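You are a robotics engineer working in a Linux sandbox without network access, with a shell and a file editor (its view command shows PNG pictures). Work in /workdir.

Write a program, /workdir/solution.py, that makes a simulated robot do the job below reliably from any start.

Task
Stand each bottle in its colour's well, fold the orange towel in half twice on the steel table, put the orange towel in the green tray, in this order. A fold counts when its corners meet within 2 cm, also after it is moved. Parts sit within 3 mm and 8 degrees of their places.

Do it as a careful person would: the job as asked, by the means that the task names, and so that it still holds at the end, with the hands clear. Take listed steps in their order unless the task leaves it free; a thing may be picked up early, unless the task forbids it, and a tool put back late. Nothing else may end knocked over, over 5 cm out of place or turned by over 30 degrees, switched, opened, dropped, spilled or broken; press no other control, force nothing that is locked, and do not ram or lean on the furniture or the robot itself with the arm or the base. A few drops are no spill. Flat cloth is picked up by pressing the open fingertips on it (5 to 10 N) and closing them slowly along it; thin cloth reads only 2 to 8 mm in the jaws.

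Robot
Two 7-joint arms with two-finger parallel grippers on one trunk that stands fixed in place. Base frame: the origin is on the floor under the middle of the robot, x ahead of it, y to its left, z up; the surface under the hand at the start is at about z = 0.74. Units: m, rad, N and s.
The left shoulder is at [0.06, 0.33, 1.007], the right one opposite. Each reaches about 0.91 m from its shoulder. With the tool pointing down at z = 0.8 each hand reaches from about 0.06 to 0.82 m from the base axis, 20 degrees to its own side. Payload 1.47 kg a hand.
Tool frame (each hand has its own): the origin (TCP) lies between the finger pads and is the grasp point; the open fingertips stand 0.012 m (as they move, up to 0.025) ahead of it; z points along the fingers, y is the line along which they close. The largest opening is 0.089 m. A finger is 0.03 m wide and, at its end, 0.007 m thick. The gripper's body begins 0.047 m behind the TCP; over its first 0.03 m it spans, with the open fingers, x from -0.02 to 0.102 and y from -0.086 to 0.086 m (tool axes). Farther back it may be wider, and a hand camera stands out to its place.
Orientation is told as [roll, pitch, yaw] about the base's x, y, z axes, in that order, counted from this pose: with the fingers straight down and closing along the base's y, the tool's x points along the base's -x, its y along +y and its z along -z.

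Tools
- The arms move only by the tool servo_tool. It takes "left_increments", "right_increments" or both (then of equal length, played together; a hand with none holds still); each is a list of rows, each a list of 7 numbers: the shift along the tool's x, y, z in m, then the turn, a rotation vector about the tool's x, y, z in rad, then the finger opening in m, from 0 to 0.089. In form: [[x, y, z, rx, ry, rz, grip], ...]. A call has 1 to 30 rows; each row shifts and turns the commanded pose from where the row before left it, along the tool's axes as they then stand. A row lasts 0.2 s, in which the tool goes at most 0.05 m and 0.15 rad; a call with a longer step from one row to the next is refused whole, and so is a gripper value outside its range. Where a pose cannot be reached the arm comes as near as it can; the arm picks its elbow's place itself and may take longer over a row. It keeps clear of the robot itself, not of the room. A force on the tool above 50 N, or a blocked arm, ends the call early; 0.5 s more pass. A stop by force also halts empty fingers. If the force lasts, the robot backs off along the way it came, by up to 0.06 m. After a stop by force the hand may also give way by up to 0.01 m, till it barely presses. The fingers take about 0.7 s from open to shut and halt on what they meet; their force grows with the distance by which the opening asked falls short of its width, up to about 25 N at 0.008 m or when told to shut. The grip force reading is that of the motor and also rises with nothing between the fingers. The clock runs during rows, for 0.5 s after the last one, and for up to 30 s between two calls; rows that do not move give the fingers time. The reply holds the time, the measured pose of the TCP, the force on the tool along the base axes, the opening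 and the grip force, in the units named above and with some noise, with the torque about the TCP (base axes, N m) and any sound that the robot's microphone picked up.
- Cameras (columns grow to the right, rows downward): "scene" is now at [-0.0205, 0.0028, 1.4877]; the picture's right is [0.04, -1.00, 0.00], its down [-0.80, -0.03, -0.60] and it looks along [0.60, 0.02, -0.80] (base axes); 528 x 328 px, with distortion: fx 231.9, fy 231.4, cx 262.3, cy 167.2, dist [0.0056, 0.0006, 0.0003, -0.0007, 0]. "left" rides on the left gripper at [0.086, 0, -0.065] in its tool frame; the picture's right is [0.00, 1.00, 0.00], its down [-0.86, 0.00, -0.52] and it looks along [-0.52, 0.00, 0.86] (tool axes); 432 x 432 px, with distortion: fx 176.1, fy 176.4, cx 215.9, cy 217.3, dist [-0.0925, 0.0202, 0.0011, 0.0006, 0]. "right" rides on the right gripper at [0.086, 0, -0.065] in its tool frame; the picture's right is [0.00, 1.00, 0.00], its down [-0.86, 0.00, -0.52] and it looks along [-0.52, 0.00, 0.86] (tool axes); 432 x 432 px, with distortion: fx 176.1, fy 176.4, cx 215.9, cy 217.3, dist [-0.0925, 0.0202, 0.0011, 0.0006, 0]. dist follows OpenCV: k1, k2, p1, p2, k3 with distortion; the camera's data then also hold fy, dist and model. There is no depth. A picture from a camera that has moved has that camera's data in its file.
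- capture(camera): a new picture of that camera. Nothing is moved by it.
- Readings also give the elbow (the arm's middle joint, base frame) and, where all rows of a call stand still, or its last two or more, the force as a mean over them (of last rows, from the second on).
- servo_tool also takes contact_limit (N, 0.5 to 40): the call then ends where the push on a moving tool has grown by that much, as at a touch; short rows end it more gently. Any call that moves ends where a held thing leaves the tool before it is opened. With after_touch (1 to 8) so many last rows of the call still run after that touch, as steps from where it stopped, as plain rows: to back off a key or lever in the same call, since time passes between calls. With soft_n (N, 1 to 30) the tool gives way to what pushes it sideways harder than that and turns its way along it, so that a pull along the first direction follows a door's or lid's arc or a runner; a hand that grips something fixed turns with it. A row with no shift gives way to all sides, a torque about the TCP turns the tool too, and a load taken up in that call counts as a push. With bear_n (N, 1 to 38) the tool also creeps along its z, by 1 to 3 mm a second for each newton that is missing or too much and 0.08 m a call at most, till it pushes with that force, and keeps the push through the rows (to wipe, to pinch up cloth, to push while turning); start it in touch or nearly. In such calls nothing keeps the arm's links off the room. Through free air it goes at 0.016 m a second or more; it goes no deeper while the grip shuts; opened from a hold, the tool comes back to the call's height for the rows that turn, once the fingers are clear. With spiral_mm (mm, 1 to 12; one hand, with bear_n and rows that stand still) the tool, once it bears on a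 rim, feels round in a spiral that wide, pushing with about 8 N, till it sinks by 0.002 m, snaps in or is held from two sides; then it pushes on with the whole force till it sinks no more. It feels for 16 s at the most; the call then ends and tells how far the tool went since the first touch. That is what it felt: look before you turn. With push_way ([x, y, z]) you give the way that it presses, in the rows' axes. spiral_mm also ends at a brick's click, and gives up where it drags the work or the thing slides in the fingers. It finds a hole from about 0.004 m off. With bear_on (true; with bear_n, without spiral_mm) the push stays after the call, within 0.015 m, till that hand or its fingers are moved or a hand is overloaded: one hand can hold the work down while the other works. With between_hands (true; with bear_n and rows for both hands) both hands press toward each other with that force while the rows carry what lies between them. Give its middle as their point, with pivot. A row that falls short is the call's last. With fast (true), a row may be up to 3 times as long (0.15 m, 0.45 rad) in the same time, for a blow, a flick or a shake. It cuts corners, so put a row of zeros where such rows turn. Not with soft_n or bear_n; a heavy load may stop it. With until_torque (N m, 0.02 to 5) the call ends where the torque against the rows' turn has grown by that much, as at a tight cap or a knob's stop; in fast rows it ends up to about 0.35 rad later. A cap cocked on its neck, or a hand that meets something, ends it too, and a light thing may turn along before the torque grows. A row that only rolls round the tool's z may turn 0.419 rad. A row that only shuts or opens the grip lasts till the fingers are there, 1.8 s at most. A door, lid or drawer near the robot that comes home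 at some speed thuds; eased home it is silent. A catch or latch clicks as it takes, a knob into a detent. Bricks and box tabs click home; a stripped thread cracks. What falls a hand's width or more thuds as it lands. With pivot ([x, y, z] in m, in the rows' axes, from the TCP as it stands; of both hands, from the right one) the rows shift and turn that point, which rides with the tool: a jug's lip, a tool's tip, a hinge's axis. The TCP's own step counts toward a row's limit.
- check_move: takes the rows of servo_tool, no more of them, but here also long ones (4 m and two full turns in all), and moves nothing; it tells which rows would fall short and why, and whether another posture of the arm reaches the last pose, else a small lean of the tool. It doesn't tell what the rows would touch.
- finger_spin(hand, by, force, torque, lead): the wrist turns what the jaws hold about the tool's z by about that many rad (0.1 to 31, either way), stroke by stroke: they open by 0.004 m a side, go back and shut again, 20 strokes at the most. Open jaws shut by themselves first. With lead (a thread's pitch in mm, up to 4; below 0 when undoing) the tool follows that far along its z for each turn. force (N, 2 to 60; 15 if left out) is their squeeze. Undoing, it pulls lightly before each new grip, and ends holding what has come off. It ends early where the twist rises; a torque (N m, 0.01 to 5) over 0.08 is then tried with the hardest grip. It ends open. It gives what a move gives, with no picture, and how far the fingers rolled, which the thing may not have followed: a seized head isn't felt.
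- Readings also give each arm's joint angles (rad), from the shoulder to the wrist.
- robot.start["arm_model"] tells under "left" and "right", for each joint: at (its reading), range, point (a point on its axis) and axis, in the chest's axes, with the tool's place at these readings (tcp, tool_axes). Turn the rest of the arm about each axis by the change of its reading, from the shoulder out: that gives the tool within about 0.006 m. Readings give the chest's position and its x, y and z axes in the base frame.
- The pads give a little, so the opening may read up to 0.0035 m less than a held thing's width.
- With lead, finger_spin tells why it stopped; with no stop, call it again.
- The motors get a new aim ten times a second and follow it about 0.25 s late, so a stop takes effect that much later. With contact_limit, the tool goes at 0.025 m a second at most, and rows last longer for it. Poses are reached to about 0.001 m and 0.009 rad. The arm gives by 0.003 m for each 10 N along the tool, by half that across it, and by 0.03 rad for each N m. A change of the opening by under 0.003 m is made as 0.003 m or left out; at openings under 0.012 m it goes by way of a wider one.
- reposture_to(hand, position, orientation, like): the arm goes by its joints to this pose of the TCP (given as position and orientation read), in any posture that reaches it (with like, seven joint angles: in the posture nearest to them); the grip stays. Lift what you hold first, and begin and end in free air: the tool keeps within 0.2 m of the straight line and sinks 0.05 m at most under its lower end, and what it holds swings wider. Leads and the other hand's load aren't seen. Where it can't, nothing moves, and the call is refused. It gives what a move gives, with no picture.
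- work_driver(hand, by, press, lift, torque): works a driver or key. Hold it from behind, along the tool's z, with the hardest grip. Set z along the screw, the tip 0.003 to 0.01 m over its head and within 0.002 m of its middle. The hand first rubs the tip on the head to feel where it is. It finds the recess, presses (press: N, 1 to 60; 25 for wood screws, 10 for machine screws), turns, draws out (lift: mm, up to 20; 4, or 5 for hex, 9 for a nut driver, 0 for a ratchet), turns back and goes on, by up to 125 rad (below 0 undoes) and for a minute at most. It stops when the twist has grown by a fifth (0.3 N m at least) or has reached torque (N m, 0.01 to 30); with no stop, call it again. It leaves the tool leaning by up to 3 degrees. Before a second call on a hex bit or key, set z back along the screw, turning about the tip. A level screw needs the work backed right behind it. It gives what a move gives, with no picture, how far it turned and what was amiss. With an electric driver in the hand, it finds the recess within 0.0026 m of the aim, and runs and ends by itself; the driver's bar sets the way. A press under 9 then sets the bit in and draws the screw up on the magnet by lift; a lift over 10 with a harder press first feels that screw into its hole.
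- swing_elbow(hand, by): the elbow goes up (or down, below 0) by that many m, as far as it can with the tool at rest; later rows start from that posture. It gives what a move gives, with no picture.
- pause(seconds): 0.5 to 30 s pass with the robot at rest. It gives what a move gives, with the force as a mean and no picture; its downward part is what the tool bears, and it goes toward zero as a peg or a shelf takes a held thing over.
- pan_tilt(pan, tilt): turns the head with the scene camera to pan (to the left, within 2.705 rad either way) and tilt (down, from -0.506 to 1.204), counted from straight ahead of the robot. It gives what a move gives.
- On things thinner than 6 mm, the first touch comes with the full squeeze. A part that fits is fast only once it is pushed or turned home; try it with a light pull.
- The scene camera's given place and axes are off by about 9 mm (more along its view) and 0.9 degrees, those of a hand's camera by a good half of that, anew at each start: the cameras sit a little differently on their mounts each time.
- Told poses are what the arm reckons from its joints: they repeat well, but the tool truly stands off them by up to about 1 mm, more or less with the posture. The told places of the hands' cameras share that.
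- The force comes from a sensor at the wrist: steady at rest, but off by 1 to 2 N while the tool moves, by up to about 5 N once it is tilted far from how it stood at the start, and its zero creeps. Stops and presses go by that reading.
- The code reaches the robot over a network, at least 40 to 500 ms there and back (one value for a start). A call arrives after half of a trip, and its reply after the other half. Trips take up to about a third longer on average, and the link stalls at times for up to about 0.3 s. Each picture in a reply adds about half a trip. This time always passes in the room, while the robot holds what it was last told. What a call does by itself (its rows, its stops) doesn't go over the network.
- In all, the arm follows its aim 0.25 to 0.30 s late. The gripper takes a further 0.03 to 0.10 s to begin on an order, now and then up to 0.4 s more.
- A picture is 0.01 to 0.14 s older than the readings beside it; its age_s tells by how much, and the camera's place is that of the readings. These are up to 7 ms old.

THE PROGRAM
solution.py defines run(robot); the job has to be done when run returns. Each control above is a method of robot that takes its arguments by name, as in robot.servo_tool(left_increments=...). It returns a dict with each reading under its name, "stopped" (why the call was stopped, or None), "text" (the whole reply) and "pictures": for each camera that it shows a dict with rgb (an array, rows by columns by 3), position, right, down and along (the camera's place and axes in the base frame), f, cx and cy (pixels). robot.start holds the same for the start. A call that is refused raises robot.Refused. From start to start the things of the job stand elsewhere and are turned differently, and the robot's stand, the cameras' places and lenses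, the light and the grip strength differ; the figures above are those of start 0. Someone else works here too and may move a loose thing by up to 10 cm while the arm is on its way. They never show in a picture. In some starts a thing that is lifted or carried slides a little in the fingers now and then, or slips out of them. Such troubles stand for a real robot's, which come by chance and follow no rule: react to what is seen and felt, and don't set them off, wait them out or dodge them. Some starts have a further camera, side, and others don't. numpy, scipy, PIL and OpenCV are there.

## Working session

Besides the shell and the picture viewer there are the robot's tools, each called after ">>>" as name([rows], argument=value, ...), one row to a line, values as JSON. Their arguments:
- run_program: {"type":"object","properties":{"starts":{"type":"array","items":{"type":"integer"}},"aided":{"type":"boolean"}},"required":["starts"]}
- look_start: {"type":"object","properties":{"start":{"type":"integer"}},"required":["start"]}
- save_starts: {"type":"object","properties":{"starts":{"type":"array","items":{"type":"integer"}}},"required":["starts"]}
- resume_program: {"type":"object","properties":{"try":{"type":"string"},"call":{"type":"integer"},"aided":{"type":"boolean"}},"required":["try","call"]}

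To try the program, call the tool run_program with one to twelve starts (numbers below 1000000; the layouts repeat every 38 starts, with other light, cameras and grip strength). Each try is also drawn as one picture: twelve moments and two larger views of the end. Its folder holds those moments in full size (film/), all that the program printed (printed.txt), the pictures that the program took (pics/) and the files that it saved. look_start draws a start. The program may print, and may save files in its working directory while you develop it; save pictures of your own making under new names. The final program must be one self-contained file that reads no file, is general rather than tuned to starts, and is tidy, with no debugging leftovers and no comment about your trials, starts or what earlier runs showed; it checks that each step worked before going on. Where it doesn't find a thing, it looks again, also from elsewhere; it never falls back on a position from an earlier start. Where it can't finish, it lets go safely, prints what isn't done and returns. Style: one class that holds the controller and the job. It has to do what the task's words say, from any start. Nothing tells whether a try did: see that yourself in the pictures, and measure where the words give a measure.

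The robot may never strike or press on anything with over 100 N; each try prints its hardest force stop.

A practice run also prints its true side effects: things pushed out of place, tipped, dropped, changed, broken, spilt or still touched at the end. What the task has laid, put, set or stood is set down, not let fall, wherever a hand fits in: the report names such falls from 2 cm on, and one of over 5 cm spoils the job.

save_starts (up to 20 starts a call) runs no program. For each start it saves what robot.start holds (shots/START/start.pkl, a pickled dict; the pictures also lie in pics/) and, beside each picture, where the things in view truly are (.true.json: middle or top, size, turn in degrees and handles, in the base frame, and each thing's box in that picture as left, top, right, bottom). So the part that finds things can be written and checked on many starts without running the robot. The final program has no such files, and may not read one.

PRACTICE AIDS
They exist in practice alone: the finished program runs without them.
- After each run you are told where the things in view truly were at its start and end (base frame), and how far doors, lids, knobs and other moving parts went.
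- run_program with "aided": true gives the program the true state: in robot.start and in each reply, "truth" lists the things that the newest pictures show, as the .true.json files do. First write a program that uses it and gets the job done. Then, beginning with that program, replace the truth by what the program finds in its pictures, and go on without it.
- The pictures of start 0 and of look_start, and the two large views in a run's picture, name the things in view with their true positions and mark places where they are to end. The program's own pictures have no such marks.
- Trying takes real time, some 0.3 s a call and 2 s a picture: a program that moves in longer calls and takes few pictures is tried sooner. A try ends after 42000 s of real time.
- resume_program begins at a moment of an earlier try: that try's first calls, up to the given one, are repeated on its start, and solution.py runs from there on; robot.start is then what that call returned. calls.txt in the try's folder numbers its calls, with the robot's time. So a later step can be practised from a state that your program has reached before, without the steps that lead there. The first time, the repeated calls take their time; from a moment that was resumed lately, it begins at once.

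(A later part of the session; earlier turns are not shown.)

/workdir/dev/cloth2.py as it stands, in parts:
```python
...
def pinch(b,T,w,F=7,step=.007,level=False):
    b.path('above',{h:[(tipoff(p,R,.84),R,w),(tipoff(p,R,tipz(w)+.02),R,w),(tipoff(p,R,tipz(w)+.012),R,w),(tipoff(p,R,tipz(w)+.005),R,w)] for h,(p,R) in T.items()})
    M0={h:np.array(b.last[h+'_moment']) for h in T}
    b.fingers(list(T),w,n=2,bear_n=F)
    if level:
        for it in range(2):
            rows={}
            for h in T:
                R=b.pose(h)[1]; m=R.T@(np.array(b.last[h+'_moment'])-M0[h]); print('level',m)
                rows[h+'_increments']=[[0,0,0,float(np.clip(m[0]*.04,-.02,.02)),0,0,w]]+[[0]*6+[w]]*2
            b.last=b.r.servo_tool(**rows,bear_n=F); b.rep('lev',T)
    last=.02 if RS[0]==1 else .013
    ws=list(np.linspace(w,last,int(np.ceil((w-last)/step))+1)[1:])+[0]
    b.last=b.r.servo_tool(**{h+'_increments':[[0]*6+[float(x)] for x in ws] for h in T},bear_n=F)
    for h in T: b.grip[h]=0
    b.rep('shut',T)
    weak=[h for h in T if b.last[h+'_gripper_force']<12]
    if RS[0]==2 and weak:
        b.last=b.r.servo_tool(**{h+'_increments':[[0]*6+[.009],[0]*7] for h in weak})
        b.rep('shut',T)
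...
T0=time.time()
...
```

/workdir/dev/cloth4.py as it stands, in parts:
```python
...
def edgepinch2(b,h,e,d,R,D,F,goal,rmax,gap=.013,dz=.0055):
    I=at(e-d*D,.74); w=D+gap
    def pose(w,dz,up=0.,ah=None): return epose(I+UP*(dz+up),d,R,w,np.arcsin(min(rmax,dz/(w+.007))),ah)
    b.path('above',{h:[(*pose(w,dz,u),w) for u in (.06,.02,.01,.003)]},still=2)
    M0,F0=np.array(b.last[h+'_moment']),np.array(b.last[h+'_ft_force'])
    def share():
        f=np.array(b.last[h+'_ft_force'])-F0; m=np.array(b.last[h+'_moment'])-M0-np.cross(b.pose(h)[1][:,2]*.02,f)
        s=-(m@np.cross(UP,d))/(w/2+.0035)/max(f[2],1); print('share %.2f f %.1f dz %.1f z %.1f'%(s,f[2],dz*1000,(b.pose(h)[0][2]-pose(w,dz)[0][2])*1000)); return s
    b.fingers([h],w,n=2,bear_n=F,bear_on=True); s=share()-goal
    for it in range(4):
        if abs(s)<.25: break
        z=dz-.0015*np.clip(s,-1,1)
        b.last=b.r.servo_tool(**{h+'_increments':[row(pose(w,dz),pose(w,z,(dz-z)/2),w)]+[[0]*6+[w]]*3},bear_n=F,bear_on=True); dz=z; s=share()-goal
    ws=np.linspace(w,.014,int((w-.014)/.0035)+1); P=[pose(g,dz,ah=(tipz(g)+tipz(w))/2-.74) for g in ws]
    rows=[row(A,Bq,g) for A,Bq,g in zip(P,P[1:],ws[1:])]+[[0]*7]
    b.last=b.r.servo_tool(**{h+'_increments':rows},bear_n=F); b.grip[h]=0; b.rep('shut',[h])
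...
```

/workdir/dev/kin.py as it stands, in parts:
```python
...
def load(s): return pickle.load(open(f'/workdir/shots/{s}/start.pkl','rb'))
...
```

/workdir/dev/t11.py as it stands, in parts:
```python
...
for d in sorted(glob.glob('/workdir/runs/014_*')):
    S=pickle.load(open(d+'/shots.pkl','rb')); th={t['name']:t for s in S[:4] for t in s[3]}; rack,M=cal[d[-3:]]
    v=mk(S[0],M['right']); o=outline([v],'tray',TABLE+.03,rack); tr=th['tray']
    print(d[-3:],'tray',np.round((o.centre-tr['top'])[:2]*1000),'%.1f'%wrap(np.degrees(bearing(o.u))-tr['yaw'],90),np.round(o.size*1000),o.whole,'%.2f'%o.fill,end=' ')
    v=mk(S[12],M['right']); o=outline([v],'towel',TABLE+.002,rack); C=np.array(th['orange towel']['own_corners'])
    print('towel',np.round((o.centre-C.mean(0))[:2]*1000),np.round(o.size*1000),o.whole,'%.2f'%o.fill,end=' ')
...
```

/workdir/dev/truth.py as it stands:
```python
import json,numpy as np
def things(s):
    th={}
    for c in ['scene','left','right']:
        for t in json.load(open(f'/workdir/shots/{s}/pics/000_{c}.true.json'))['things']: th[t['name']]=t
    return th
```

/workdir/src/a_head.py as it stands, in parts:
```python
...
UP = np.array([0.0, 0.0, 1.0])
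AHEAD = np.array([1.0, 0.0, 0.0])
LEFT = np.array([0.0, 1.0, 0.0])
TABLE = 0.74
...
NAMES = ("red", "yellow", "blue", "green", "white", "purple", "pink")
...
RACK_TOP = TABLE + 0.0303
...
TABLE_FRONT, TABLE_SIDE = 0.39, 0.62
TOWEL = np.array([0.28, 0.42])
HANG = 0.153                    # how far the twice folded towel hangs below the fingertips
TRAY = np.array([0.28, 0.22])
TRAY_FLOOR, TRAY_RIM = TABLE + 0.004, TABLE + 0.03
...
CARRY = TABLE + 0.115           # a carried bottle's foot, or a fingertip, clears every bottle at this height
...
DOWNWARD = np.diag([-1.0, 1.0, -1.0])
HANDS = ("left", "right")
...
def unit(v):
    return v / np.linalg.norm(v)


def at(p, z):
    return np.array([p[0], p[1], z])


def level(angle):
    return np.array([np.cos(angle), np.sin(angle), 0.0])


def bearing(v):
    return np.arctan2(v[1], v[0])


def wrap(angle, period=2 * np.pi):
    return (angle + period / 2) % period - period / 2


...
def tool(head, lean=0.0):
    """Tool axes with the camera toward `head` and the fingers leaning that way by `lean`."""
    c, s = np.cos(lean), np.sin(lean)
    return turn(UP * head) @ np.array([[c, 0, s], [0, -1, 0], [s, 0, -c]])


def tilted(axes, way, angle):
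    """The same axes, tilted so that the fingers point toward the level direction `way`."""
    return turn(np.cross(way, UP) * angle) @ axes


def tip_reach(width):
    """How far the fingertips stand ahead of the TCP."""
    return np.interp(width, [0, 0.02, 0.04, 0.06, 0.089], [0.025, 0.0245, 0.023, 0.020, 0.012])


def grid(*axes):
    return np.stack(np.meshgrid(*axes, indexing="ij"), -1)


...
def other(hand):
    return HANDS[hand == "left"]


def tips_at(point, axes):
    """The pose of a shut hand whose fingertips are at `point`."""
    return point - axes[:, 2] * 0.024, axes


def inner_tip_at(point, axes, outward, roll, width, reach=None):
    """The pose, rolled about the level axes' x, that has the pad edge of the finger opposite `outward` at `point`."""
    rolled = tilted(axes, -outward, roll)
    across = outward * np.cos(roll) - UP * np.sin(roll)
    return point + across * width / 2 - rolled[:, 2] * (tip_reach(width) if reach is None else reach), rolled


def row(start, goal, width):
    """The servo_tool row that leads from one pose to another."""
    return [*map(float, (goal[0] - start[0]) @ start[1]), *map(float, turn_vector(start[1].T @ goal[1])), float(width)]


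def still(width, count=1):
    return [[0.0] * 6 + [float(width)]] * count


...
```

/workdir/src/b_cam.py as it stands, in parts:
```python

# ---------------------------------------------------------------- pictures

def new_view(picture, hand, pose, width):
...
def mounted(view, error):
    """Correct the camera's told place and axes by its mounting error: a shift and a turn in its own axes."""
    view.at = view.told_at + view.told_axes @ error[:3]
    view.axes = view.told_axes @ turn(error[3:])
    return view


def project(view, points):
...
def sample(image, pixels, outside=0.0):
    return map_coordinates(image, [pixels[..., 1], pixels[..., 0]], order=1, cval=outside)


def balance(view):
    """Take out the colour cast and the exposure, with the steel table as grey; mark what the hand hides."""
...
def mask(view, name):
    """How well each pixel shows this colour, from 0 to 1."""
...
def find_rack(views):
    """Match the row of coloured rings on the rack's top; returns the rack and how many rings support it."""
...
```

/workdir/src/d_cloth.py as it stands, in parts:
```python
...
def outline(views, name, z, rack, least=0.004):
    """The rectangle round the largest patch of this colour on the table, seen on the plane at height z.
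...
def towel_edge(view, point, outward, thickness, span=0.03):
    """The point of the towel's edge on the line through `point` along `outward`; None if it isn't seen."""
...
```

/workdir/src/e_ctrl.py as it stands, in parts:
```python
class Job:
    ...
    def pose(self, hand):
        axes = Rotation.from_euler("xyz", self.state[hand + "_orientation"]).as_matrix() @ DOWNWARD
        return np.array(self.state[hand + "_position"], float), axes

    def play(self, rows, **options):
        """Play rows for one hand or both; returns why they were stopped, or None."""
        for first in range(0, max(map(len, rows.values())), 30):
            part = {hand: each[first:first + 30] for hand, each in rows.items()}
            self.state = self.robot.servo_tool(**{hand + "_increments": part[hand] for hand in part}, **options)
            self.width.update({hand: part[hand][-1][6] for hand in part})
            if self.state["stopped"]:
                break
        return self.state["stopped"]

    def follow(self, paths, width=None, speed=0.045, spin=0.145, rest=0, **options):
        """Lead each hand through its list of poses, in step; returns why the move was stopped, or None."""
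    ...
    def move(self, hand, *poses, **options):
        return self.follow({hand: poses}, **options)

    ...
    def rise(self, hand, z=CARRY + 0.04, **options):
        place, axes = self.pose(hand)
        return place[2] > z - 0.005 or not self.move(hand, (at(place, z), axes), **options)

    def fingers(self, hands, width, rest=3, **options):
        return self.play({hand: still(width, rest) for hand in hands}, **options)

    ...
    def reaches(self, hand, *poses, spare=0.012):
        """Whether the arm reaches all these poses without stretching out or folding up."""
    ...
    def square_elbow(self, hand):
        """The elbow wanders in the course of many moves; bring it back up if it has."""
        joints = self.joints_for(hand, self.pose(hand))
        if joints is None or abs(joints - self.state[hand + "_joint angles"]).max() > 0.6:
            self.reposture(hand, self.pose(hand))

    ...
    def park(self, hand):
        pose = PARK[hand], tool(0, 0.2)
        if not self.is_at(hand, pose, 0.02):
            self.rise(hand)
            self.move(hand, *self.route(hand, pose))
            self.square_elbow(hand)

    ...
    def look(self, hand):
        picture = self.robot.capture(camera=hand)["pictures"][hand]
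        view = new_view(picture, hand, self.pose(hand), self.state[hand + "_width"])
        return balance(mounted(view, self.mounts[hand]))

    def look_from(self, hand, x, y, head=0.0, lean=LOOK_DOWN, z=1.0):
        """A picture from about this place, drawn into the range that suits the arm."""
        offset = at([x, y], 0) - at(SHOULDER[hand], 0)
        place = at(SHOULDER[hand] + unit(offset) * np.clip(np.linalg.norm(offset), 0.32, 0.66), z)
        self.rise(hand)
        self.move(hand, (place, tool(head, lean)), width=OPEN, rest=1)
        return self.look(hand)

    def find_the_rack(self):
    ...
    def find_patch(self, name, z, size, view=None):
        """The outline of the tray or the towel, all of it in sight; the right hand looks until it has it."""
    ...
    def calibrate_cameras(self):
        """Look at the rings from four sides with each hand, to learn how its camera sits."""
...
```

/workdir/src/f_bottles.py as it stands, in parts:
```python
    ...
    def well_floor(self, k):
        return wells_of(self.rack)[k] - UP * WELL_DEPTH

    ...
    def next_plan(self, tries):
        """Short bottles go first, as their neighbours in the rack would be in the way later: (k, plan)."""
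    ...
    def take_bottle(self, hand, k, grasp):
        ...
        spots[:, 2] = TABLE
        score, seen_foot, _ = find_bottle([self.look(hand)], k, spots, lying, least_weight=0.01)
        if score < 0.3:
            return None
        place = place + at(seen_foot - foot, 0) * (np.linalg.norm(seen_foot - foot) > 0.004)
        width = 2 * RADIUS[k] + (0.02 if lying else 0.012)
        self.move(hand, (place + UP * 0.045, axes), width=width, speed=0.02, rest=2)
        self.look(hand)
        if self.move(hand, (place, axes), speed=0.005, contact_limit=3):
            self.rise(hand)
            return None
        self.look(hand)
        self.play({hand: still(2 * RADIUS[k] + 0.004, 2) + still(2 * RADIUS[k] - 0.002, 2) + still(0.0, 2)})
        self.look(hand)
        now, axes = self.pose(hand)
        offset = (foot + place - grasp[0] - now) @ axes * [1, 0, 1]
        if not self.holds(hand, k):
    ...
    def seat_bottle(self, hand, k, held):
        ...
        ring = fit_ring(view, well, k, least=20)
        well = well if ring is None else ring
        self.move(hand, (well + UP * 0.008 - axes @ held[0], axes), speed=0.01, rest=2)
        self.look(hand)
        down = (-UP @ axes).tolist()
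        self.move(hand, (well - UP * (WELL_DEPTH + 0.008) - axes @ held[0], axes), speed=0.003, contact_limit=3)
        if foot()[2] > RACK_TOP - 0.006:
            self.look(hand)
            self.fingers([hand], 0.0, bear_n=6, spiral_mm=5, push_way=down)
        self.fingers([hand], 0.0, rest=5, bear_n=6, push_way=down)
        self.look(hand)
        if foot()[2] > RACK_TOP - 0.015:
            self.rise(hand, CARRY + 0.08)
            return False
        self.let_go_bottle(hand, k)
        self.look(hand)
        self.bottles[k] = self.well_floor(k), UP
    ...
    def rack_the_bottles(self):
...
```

```bash
cd /workdir; cat > src/g_towel.py <<'EOF'
    # ------------------------------------------------------------ the towel

    def find_towel(self, size=None):
        self.towel = self.find_patch("towel", TABLE + 0.003, size)
        return self.towel

    def towel_is(self, size):
        return abs(self.towel.size - size).max() < 0.022 and self.towel.fill > 0.9

    def uncover_wells(self):
        """If the towel lies on the rack, press on it near its front edge and draw it off."""
        for _ in range(4):
            self.park("left")
            view = self.look_from("right", self.rack[0] - 0.36, self.rack[1], z=1.05)
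            rack, rings = find_rack([view])
            if rings >= 2:
                self.rack = rack
            self.towel = outline([view], "towel", TABLE + 0.003, self.rack) or self.find_towel()
            high = outline([view], "towel", RACK_TOP, self.rack)
            overlap = np.percentile(high.border[:, 0], 98) - self.rack[0] + 0.042 if high else 0.0
            if overlap <= 0:
                return
            towel, width = self.towel, 0.06
            point = at(towel.centre - towel.u * (towel.size[0] / 2 - 0.05), TABLE + tip_reach(width))
            axes = tool(bearing(towel.u))
            self.move("right", (point + UP * 0.12, axes), (point + UP * 0.025, axes), width=width)
            self.move("right", (point - UP * 0.015, axes), speed=0.003, contact_limit=2.5)
            pull = min(overlap + 0.025, point[0] - self.rack[0] + TABLE_FRONT - 0.03)
            place = self.pose("right")[0]
            self.move("right", (place - towel.u * pull, axes), speed=0.005, bear_n=4)
            self.rise("right")

    def pinch(self, aims, width, force):
        """Press the open fingertips on the cloth and shut them slowly; aims has a point and axes for each hand."""
        def over(point, gap):
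            return at(point, TABLE + tip_reach(width) + gap)

        self.follow({hand: [(over(point, gap), axes) for gap in (0.05, 0.02, 0.012, 0.005)]
                     for hand, (point, axes) in aims.items()}, width, speed=0.04)
        self.fingers(aims, width, rest=4, bear_n=force)
        widths = [*np.linspace(width, 0.013, int(np.ceil((width - 0.013) / 0.007)) + 1)[1:], 0.0]
        self.play({hand: [still(each)[0] for each in widths] for hand in aims}, bear_n=force)
        return all(self.state[hand + "_width"] > 0.0012 for hand in aims)

    def edge_pinch(self, hand, inner, outward, axes, width, force=8.0):
        """Pinch a stack by its edge: one fingertip holds it at `inner`, the other sweeps the table toward it."""
        def pose(opening, step, lift=0.0, reach=None):
            roll = np.arcsin(min(0.3, step / (opening + 0.007)))
            return inner_tip_at(inner + UP * (step + lift), axes, outward, roll, opening, reach)

        def loads():
            return np.array(self.state[hand + "_ft_force"]), np.array(self.state[hand + "_moment"])

        step = 0.0055
        self.move(hand, *[pose(width, step, lift) for lift in (0.06, 0.02, 0.01, 0.003)], width=width, speed=0.04, rest=2)
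        idle = loads()
        self.fingers([hand], width, rest=4, bear_n=force, bear_on=True)
        # Roll the hand until the fingertip on the table bears a little more than the one on the stack.
        for _ in range(4):
            push, moment = (now - before for now, before in zip(loads(), idle))
            moment = moment - np.cross(self.pose(hand)[1][:, 2] * 0.02, push)
            excess = 0.25 - moment @ np.cross(UP, outward) / (width / 2 + 0.0035) / max(push[2], 1)
            if abs(excess) < 0.25:
                break
            change = -0.0015 * np.clip(excess, -1, 1)
            rows = [row(pose(width, step), pose(width, step + change, -change / 2), width)] + still(width, 3)
            self.play({hand: rows}, bear_n=force, bear_on=True)
            step += change
        openings = np.linspace(width, 0.014, int((width - 0.014) / 0.0035) + 1)
        poses = [pose(each, step, reach=(tip_reach(each) + tip_reach(width)) / 2) for each in openings]
        self.play({hand: [*map(row, poses, poses[1:], openings[1:])] + still(0.0)}, bear_n=force)
        return self.state[hand + "_width"] > 0.003

    def release_end(self, hand, inner, outward, axes):
        """Lay the pinched end of a stack down, tipped forward so that it springs flat, and draw the fingers off."""
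        self.move(hand, inner_tip_at(inner + UP * 0.014, axes, outward, -0.35, 0.008), speed=0.015)
        self.fingers([hand], 0.035)
        place, rolled = self.pose(hand)
        back = place - rolled[:, 2] * 0.045
        self.move(hand, (back, rolled), (at(back, CARRY + 0.03), axes), speed=0.02)

    def lifts_whole(self, hand, inner, outward, axes, beyond):
        """Raise a pinched end a little and see that no layer has stayed on the table, `beyond` the inner finger."""
        if self.move(hand, tips_at(inner - outward * 0.04 + UP * 0.08, axes), speed=0.02):
            return False
        view = self.look(hand)
        spots = inner + grid(beyond - np.array([0.012, 0.02, 0.028]), np.linspace(-0.03, 0.05, 9)).reshape(-1, 2) @ (
            np.array([outward, axes[:, 0]]))
        left = sample(mask(view, "towel"), project(view, spots)).mean()
        print("peek", left)
        return left < 0.5 and self.state[hand + "_width"] > 0.0012

    def settle_over(self, aims, measure, width):
        """Bring the hands over their aims and measure these again from there, since the towel may have been moved.

        Returns the measured aims, or None if the towel is no longer where it was.
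        """
        self.follow({hand: [(at(point, CARRY + 0.06), axes), (at(point, CARRY + 0.01), axes)]
                     for hand, (point, axes) in aims.items()}, width, rest=1)
        measured = {hand: measure(hand, self.look(hand)) for hand in aims}
        if any(point is None or np.linalg.norm(point - aims[hand][0]) > 0.02 for hand, point in measured.items()):
            return None
        return {hand: (measured[hand], aims[hand][1]) for hand in aims}

    def strip_place(self):
        """Where the crease of the first fold is to lie: near the table's front, as far right as the tray allows."""
        x = self.rack[0] - TABLE_FRONT + 0.05
        rim = self.tray.border[self.tray.border[:, 0] < x + 0.19]
        return np.array([x, max(rim[:, 1].max(initial=-1) + TOWEL[1] / 2 + 0.045, -0.07), TABLE])

    def first_fold(self):
        """Both hands lift the towel by its middle line, so that it hangs doubled, and lay it down toward the robot."""
        towel, width, half = self.towel, 0.047, TOWEL[0] / 2
        u, outward = towel.u, {"left": towel.v, "right": -towel.v}

        def measure(hand, view):
            side = towel.centre + outward[hand] * towel.size[1] / 2
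            edge = towel_edge(view, side, outward[hand], 0.002)
            ends = [towel_edge(view, side - outward[hand] * 0.03 + s * u * half, s * u, 0.002) for s in (-1, 1)]
            if edge is None or any(end is None for end in ends):
                return None
            return edge - outward[hand] * 0.02 + u * (((ends[0] + ends[1]) / 2 - edge) @ u)

        self.park("right")
        aims = {hand: (towel.centre + way * (towel.size[1] / 2 - 0.02), tool(bearing(-way))) for hand, way in outward.items()}
        aims = self.settle_over(aims, measure, width)
        if aims is None:
            return
        if not self.pinch(aims, width, 7):
            self.fingers(HANDS, width)
            return self.follow({hand: [(at(aims[hand][0], CARRY + 0.05), aims[hand][1])] for hand in HANDS})
        grips = {hand: self.pose(hand)[0] for hand in HANDS}
        span = np.linalg.norm(grips["left"] - grips["right"])
        crease, hang, low = self.strip_place(), TABLE + 0.007 + half, TABLE + 0.034
        run = hang - low + 0.02

        def both(ahead, z):
            return {hand: (at(crease + AHEAD * ahead + LEFT * side * span / 2, z), tool(-side * np.pi / 2))
                    for hand, side in zip(HANDS, (1, -1))}

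        def lead(*stations, **options):
            return self.follow({hand: [station[hand] for station in stations] for hand in HANDS}, **options)

        lifted = {hand: (at(grips[hand], hang + 0.02), aims[hand][1]) for hand in HANDS}
        lead(lifted, speed=0.025)
        lead(both(run + 0.015, hang + 0.02), speed=0.025, rest=2)
        lead(both(run + 0.015, hang + 0.003), both(run - 0.04, hang - 0.02), both(0, low), speed=0.02)
        self.fingers(HANDS, 0.025)
        lead(both(-0.015, low + 0.01), both(-0.015, CARRY + 0.05), speed=0.04)

    def end_point(self, view, patch, sign, thickness, inset):
        """The point on the left (sign 1) or right end of a folded towel that lies `inset` from its open side."""
        corner = patch.centre + patch.u * patch.size[0] / 2 + sign * patch.v * patch.size[1] / 2
        side = towel_edge(view, corner - sign * patch.v * 0.025, patch.u, thickness)
        if side is None:
            return None
        return towel_edge(view, side + sign * patch.v * 0.025 - patch.u * inset, sign * patch.v, thickness)

    def second_fold(self):
        """One hand pinches the right end of the strip and turns it over onto the left end."""
        strip, width, inset, short = self.towel, 0.05, 0.061, 0.051
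        v, axes = strip.v, tool(bearing(strip.u))
        line = strip.centre + strip.u * (strip.size[0] / 2 - inset)
        start, end = line - v * strip.size[1] / 2, line + v * strip.size[1] / 2
        rolled = tilted(axes, -v, 0.45)
        poses = tips_at(start + v * 0.02, axes), tips_at(start + v * 0.02 + UP * 0.12, axes), tips_at(end - v * short, rolled)
        hand = next((hand for hand in HANDS if self.reaches(hand, *poses)), "left")
        self.park(other(hand))

        def measure(_, view):
            edge = self.end_point(view, strip, -1, 0.004, inset)
            return None if edge is None else edge + v * (0.0425 - width / 2)

        aims = self.settle_over({hand: (start + v * 0.018, axes)}, measure, width)
        if aims is None:
            return
        point = aims[hand][0]
        if not (self.pinch(aims, width, 10) and self.lifts_whole(hand, point + v * width / 2, -v, axes, 0.0425)):
            return self.release_end(hand, point + v * width / 2, -v, axes)
        top = at((start + end) / 2, TABLE + 0.147)
        self.move(hand, tips_at(top - v * 0.03, axes), tips_at(top + v * 0.03, axes), speed=0.02)
        seen = self.end_point(self.look(hand), strip, 1, 0.004, inset)
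        print("flip end", end, seen)
        end = end + v * 0.008 if seen is None else seen
        self.move(hand, tips_at(at(end - v * short, TABLE + 0.0214), rolled), speed=0.02)
        self.fingers([hand], 0.028)
        back = self.pose(hand)[0] - rolled[:, 2] * 0.035
        self.move(hand, (back, rolled), (at(back, CARRY + 0.045), axes), speed=0.025)

    def lift_packet(self, hand):
        """Pinch the open end of the folded towel and lift it until it hangs free; returns whether it does."""
        packet, inset, depth, width = self.towel, 0.063, 0.052, 0.061
        v, axes = packet.v, tool(bearing(packet.u))
        edge = packet.centre + packet.u * (packet.size[0] / 2 - inset) + v * packet.size[1] / 2

        def measure(_, view):
            point = self.end_point(view, packet, 1, 0.005, inset)
            return None if point is None else point - v * 0.02

        self.park(other(hand))
        aims = self.settle_over({hand: (edge - v * 0.02, axes)}, measure, width)
        if aims is None:
            return False
        inner = aims[hand][0] + v * (0.02 - depth)
        print("packet edge", aims[hand][0] + v * 0.02)
        if not (self.edge_pinch(hand, inner, v, axes, width) and self.lifts_whole(hand, inner, v, axes, depth)):
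            self.release_end(hand, inner, v, axes)
            return False
        return not self.move(hand, tips_at(at(inner - v * 0.113, TABLE + HANG + 0.07), axes), speed=0.025)

    def hang_over(self, hand, centre, way):
        """Bring the hanging towel to where it touches down if it is to lie round `centre`, its open end toward `way`."""
        axes = tool(bearing(way) - np.pi / 2)
        place = at(centre + way * (0.033 - HANG) + axes[:, 0] * 0.01, TABLE + HANG + 0.07)
        return self.go(hand, tips_at(place, axes), speed=0.03, spin=0.12, rest=2)

    def lay_packet(self, hand, centre, way):
        """Draw the hanging towel down along the surface, the same side up as before."""
        axes = tool(bearing(way) - np.pi / 2)
        inner = centre + way * 0.053 + axes[:, 0] * 0.01
        path = ((-HANG - 0.02, HANG + 0.005), (-HANG + 0.035, HANG - 0.02), (-0.02, 0.045))
        self.move(hand, *[tips_at(inner + way * ahead + UP * up, axes) for ahead, up in path], speed=0.02)
        self.release_end(hand, inner, way, axes)

    def carry_to_tray(self):
        """Lay the folded towel in the tray; if the right hand can't reach its open end, the left brings it nearer."""
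        packet = self.towel
        inner = packet.centre + packet.u * 0.01 + packet.v * (packet.size[1] / 2 - 0.052)
        axes = tool(bearing(packet.u))
        if not self.reaches("right", inner_tip_at(inner + UP * 0.006, axes, packet.v, 0.3, 0.012), spare=0.005):
            centre = self.strip_place() + AHEAD * 0.08 - LEFT * 0.04
            if self.lift_packet("left") and self.hang_over("left", centre, LEFT):
                self.lay_packet("left", centre, LEFT)
            return False
        if not self.lift_packet("right"):
            return False
        for _ in range(3):
            self.hang_over("right", self.tray.centre, self.tray.u)
            tray = outline([self.look("right")], "tray", TRAY_RIM, self.rack)
            print("tray", self.tray.centre, tray and (tray.centre, tray.size, tray.whole))
            if not tray or abs(tray.size - TRAY).max() > 0.03 or np.linalg.norm(tray.centre - self.tray.centre) < 0.012:
                break
            self.tray = tray
        self.lay_packet("right", at(self.tray.centre, TRAY_FLOOR), self.tray.u)
        return True

    def fold_the_towel(self):
        sizes = TOWEL, TOWEL / [2, 1], TOWEL / 2
        self.tray = self.find_patch("tray", TRAY_RIM, TRAY)
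        for _ in range(9):
            self.find_towel()
            print("towel", self.towel.centre, self.towel.size, self.towel.fill)
            if self.towel_is(sizes[2]):
                return True
            if self.towel_is(sizes[0]):
                self.first_fold()
            elif self.towel_is(sizes[1]):
                self.second_fold()
            else:
                break
        return False

    def put_towel_in_tray(self):
        for _ in range(6):
            if self.carry_to_tray():
                self.rise("right")
                self.look_from("right", self.tray.centre[0] - 0.14, self.tray.centre[1], z=1.0)
                return True
            self.find_towel()
        return False

    # ------------------------------------------------------------ the job

    def work(self):
        self.find_the_rack()
        self.uncover_wells()
        self.calibrate_cameras()
        print("rack", self.rack, self.mounts)
        print("bottles", self.rack_the_bottles())
        print("fold", self.fold_the_towel())
        print("tray", self.put_towel_in_tray())
        for hand in HANDS:
            self.park(hand)


def run(robot):
    Job(robot).work()
EOF
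sed -i 's/^TRAY = np.array(\[0.28, 0.22\])/HANG = 0.153                    # how far the twice folded towel hangs below the fingertips\nTRAY = np.array([0.28, 0.22])/' src/a_head.py
cat > dev/wrap.py <<'EOF'


# ---- development wrapper
import pickle, sys, time, traceback
np.set_printoptions(precision=4,suppress=True,linewidth=250)
LOG=open('log.txt','w'); T0=time.time()
def print(*a): LOG.write('## '+' '.join(map(str,a)).replace('\n',' ')+'\n'); LOG.flush()
class Spy:
    def __init__(s,r): s.r=r; s.start=r.start; s.Refused=r.Refused; s.n=0; s.shots=[]; s.job=None; s.truth={}
    def __getattr__(s,name):
        def call(**k):
            s.n+=1; f=sys._getframe(1); st=[]
            while f:
                if f.f_code.co_name not in('play','follow','move','go','call','work','run','<module>','<dictcomp>','<listcomp>','lead') and 'self' in f.f_locals and isinstance(f.f_locals['self'],Job): st.append(f.f_code.co_name)
                f=f.f_back
            d=getattr(s.r,name)(**k); w='<'.join(st[:2])
            if name=='capture':
                c=k['camera']; j=s.job
                s.shots.append((c,d['pictures'][c],{k:v for k,v in j.state.items() if k not in('pictures','text')},d.get('truth'),dict(n=s.n,where=st,mount=j.mounts[c],rack=j.rack,bottles=dict(j.bottles),locals={k:v for k,v in sys._getframe(2).f_locals.items() if k in('k','held','well','place','foot') and not callable(v)})))
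                LOG.write('%d pic%d %s %s\n'%(s.n,len(s.shots)-1,c,w))
            else:
                for h in [h for h in HANDS if h+'_increments' in k or k.get('hand')==h]:
                    LOG.write('%d %.0f %s %s %s p%s F%s M%s w%.4f g%.0f q%s %s %s\n'%(s.n,d['clock'],w,h[0],{a:b for a,b in k.items() if a in('contact_limit','bear_n','spiral_mm','soft_n')} or (name[:3] if name!='servo_tool' else ''),d[h+'_position'],d[h+'_ft_force'],d[h+'_moment'],d[h+'_width'],d[h+'_gripper_force'],np.round(d[h+'_joint angles'],1).tolist(),(d['stopped'] or '')[:90],d['text'][-260:].replace('\n',' ') if 'spiral_mm' in k else ''))
            for t in d.get('truth') or []:
                if 'towel' in t['name']: v=np.array(t['own_corners'])
                elif 'bottle' in t['name'] or t['name'] in('green tray','leaflet'): v=np.r_[t['centre'],t.get('tilt',0)/1000]
                else: continue
                o=s.truth.get(t['name'])
                if o is None or abs(o-v).max()>.0015 and (name=='capture' or 'bottle' in t['name'] and any(x in w for x in('seat','let_go','stand'))):
                    s.truth[t['name']]=v; LOG.write('   T %s %s%s\n'%(t['name'].split()[0 if 'bottle' in t['name'] else -1],str(v.round(3).tolist()).replace(' ',''),' dmax %d'%(1000*np.linalg.norm(v[:,None]-v[None],axis=2).max()) if v.ndim>1 else ''))
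            LOG.flush(); return d
        return call
def run(robot):
    spy=Spy(robot); job=spy.job=Job(spy)
    try: job.work()
    except Exception: print('EXC',traceback.format_exc())
    print('wall',round(time.time()-T0)); pickle.dump(spy.shots,open('shots.pkl','wb'))
EOF
cat > dev/lib.py <<'EOF'
import glob,pickle,time,sys,os
exec(compile(''.join(open(f).read() for f in sorted(glob.glob('/workdir/src/[a-m]_*.py'))),'src','exec'))
np.set_printoptions(precision=4,suppress=True,linewidth=170)
def mk(s,e=None):
    c,p,L=s[:3]; R=Rotation.from_euler('xyz',L[c+'_orientation']).as_matrix()@DOWNWARD
    if e is None: e=s[4]['mount'] if len(s)>4 else np.zeros(6)
    return balance(mounted(new_view(p,c,(np.array(L[c+'_position']),R),L[c+'_width']),e))
def mont(ims,cols,f='/workdir/dev/a.png'):
    ims=list(ims)
    while len(ims)%cols: ims.append(np.zeros_like(ims[0]))
    cv2.imwrite(f,np.vstack([np.hstack(ims[i:i+cols]) for i in range(0,len(ims),cols)])[...,::-1])
def img(v): return np.clip(v.rgb*120,0,255).astype(np.uint8)
def runs(n): return sorted(glob.glob(f'/workdir/runs/{n:03d}_*'),key=lambda d:int(d.split('start')[-1]))
def shots(d): return pickle.load(open(d+'/shots.pkl','rb'))
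EOF
cat > dev/plan.py <<'EOF'
from lib import *
from truth import things
def setup(s):
    d=pickle.load(open(f'/workdir/shots/{s}/start.pkl','rb')); th=things(s); j=Job(SimpleNamespace(start=d))
    tb=th['steel table']['top']; j.rack=np.array([tb[0],tb[1],RACK_TOP,0]); C=np.array(th['orange towel']['own_corners']); u=unit(at(C[1]+C[2]-C[0]-C[3],0))
    j.towel=SimpleNamespace(centre=at(C.mean(0),TABLE),u=u,v=np.cross(UP,u),size=TOWEL+.005)
    a=wrap(np.radians(th['tray']['yaw']+90),np.pi); u=level(a); v=np.cross(UP,u); c=at(th['tray']['top'],TABLE)
    K=[c+i*.14*u+k*.11*v for i,k in((-1,-1),(1,-1),(1,1),(-1,1),(-1,-1))]
    j.tray=SimpleNamespace(centre=c,u=u,v=v,size=TRAY,border=np.vstack([np.linspace(a,b,50) for a,b in zip(K,K[1:])]))
    for k,n in enumerate(NAMES):
        if n+' care bottle' in th: j.bottles[k]=at(th[n+' care bottle']['centre'],TABLE),UP
    return j
if __name__=='__main__':
  for s in map(int,sys.argv[1:]):
    j=setup(s); t=time.time(); tries=[0]*7; out=[]
    while True:
        k,plan=j.next_plan(tries)
        if k is None: break
        tries[k]+=1; c,h,g,spot=plan; lean=np.arcsin(g[1][2,0])
        out.append('%s%s%d:%.1f%s'%(NAMES[k][:2],h[0].upper(),round(lean*100),c,'' if spot is None else '>S'))
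        if spot is None: j.seated.add(k); j.bottles[k]=j.well_floor(k),UP
        else: j.bottles[k]=spot,UP
    p=j.strip_place(); inner=p+AHEAD*.08+LEFT*(.215-.052); ok=j.reaches('right',inner_tip_at(inner+UP*.006,tool(0),LEFT,.3,.012),spare=.005)
    ax=tool(0); f2=[h[0] for h in HANDS if j.reaches(h,tips_at(p+AHEAD*.08-LEFT*.19,ax),tips_at(p+AHEAD*.08-LEFT*.19+UP*.12,ax),tips_at(p+AHEAD*.08+LEFT*.16,tilted(ax,-LEFT,.45)))]
    ax=tool(bearing(j.tray.u)-np.pi/2); I=j.tray.centre+j.tray.u*.053
    tr=j.reaches('right',inner_tip_at(I+UP*.018,ax,j.tray.u,-.35,.008),tips_at(I-j.tray.u*.02+UP*.05,ax),tips_at(I-j.tray.u*.17+UP*.22,ax),spare=.0)
    print(s,len(j.seated),len(j.bottles),' '.join(out),'%.0fs'%(time.time()-t),'y%.2f'%p[1],''.join(f2),'' if ok else 'RELAY','' if tr else 'TRAYFAR',flush=True)
EOF
cd dev; (python3 plan.py $(seq 0 18) > /tmp/p1.txt 2>&1 & python3 plan.py $(seq 19 37) > /tmp/p2.txt 2>&1; wait); cat /tmp/p1.txt /tmp/p2.txt
```

```text
0 7 7 piL45:0.8 blL45:0.6 whL45:0.6 yeL0:0.4 puL45:0.7 reL0:0.3 grL0:0.1 2s y-0.01 lr  
1 7 7 piL60:0.7 blL45:0.6 whL45:0.6 yeL0:0.4 puL60:0.9 reL0:0.3 grL25:0.4 3s y-0.07 lr  
2 7 7 piL60:0.7 blL0:0.2 whL45:0.6 yeL0:0.4 puR25:0.6 reL0:0.3 grL25:0.4 2s y-0.02 lr  
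3 7 7 piR45:0.7 blL45:0.6 whL45:0.6 yeL0:0.4 puR45:0.7 reL0:0.3 grR0:0.2 2s y-0.07 lr  
4 7 7 piL0:0.3>S piR45:0.6 blL45:0.6 whL45:0.6 yeL25:0.9 puR45:0.7 reL25:0.6 grL45:0.6 4s y-0.02 l  
5 7 7 piR45:0.7 blR45:0.6 whL60:0.7 yeL25:0.6 puR25:0.6 reL25:0.6 grR25:0.5 3s y-0.07 lr  
6 7 7 piL0:0.7>S piL0:0.7>S piR45:0.7 blL60:0.7 whL0:0.6>S whR45:0.6 yeL45:1.6 puR60:0.9 reL45:0.7 grL60:1.1 7s y-0.05   
7 7 7 piL60:0.7 blL45:0.6 whL45:0.6 yeL0:0.4 puR25:0.6 reL0:0.3 grL25:0.4 3s y-0.02 lr  
8 7 7 piL60:0.7 blL45:0.6 whL45:0.6 yeL0:0.4 puL60:1.0 reL0:0.3 grL25:0.4 3s y-0.07 lr  
9 7 7 piR45:0.8 blL45:0.6 whR45:0.7 yeL25:0.7 puL0:0.6>S puR25:0.6 reL25:0.6 grL45:0.7 4s y-0.07 r  
10 7 7 piL45:0.6 blL45:0.6 whR45:0.7 yeL0:0.4 puL45:0.8 reL45:0.7 grL0:0.1 2s y0.04 l RELAY 
11 7 7 piR45:0.6 blL0:0.2 whL45:0.6 yeL0:0.4 puL45:0.6 reL0:0.3 grL25:0.4 2s y0.02 l  
12 7 7 piL0:0.9>S piR45:0.7 blR45:0.6 whR45:0.6 puL0:0.6>S puR60:1.0 reL45:0.6 grR60:0.9 yeR60:2.0 6s y-0.07   
13 7 7 piR45:0.6 blR0:0.5 whR45:0.6 yeL25:0.6 puL0:0.6>S puR0:0.3 reL0:0.4 grR0:0.2 2s y-0.07 lr  
14 7 7 piR45:0.6 blL45:0.6 whL45:0.6 yeL0:0.4 puR25:0.6 reL0:0.3 grL25:0.4 2s y-0.03 lr  
15 7 7 piR45:0.6 blL45:0.6 whR45:0.7 yeL0:0.4 puR45:0.7 reL0:0.3 grL25:0.4 2s y-0.07 lr  
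16 7 7 piL0:0.6>S piR45:0.6 blL60:0.7 whL0:0.6>S whR45:0.6 yeL45:1.6 puR60:0.9 reL45:0.7 grR45:0.9 5s y-0.07   
17 7 7 piL0:0.6>S piR45:0.6 blL45:0.7 whL60:0.9 yeL25:0.7 puR60:0.9 reL25:0.6 grR45:0.7 5s y-0.04 lr  
18 7 7 piR45:0.6 blL45:0.6 whL45:0.6 yeL0:0.4 puL60:0.9 reL0:0.6 grL25:0.4 3s y-0.02 lr  
19 7 7 blR0:0.3 piR45:1.1 whL60:0.7 yeL25:0.7 puR60:0.9 reL0:0.3 grR25:0.5 4s y-0.07 lr  
20 7 7 piL60:0.9 blL45:0.7 whL45:0.6 yeL0:0.4 puL60:0.9 reL0:0.3 grL25:0.4 3s y-0.07 lr  
21 7 7 piL45:0.6 blL45:0.6 whL45:0.7 yeL0:0.4 puL45:0.6 reL0:0.3 grL0:0.1 2s y0.08 l RELAY 
22 7 7 piL60:0.7 blL45:0.6 whR0:0.7 yeL0:0.4 puR0:0.3 reL0:0.3 grL25:0.4 2s y-0.07 lr  
23 7 7 piL0:0.6>S piR45:0.6 blL45:0.6 whL60:1.2 yeL25:0.7 puR45:0.7 reL0:0.3 grL45:0.6 3s y-0.07 lr  
24 7 7 piL0:0.3>S piR45:0.6 blL45:0.7 whL45:0.6 yeL25:0.7 puR45:0.7 reL25:0.6 grL45:0.6 4s y-0.06 r  
25 7 7 piL60:0.8 blL0:0.3 whL45:0.6 yeL0:0.4 puL45:0.6 reL0:0.3 grL25:0.4 2s y0.02 l  
26 7 7 piL60:0.9 blL45:0.6 whL45:0.6 yeL25:0.7 puL45:0.7 reL0:0.3 grL45:0.6 3s y0.08 l RELAY 
27 7 7 piR45:0.6 blL45:0.6 whL60:1.0 yeL25:0.7 puL0:0.6>S puR25:0.6 reL25:0.6 grR45:0.7 4s y-0.03 l  
28 7 7 piL0:0.6>S piR25:1.0 blL45:0.6 whL60:0.7 yeL25:0.8 puR25:0.6 reL25:0.6 grR45:0.7 5s y-0.06 r  
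29 7 7 piL0:0.4>S piR45:0.6 blL45:0.6 whL60:0.7 puL0:0.3>S yeL60:1.1 puR45:1.1 reL45:0.7 grL45:0.8 6s y-0.01  RELAY 
30 7 7 piL60:0.7 blL60:0.9 whR45:0.7 yeL25:0.7 puL45:0.7 reL0:0.3 grL45:0.6 4s y0.01 l RELAY 
31 7 7 piL0:0.9>S piR45:0.7 blL60:0.7 whL0:0.6>S whR45:0.6 yeL45:1.6 reL45:0.7 grR45:0.9 puR60:0.9 6s y-0.05   
32 7 7 piR45:0.6 blR45:0.7 whR45:0.6 yeL60:1.7 reL45:0.7 puR60:0.9 grL0:0.6>S grR60:0.9 5s y-0.07   
33 7 7 piR45:0.6 blL45:0.6 whL60:0.7 yeL45:0.8 puR45:0.7 grL60:0.9 reL60:1.6 4s y-0.07 r  
34 7 7 piL0:0.6>S piR45:0.7 blL45:0.6 whL60:0.7 yeL25:0.7 puR60:1.0 reL25:0.6 grR45:0.7 4s y-0.07 r  
35 7 7 piR60:0.8 blL0:0.3 whL45:0.6 yeL0:0.4 puR25:0.6 reL0:0.3 grL25:0.4 2s y-0.00 lr  
36 7 7 piL0:0.7>S piR45:0.6 blL45:0.6 whL60:0.8 yeL25:0.7 puR45:0.7 reL25:0.6 grL45:0.7 4s y-0.05 r  
37 7 7 piL60:1.0 blL45:0.6 whL45:0.6 yeL45:1.1 puR45:0.7 reL0:0.3 grL25:0.4 3s y-0.07 lr  
```

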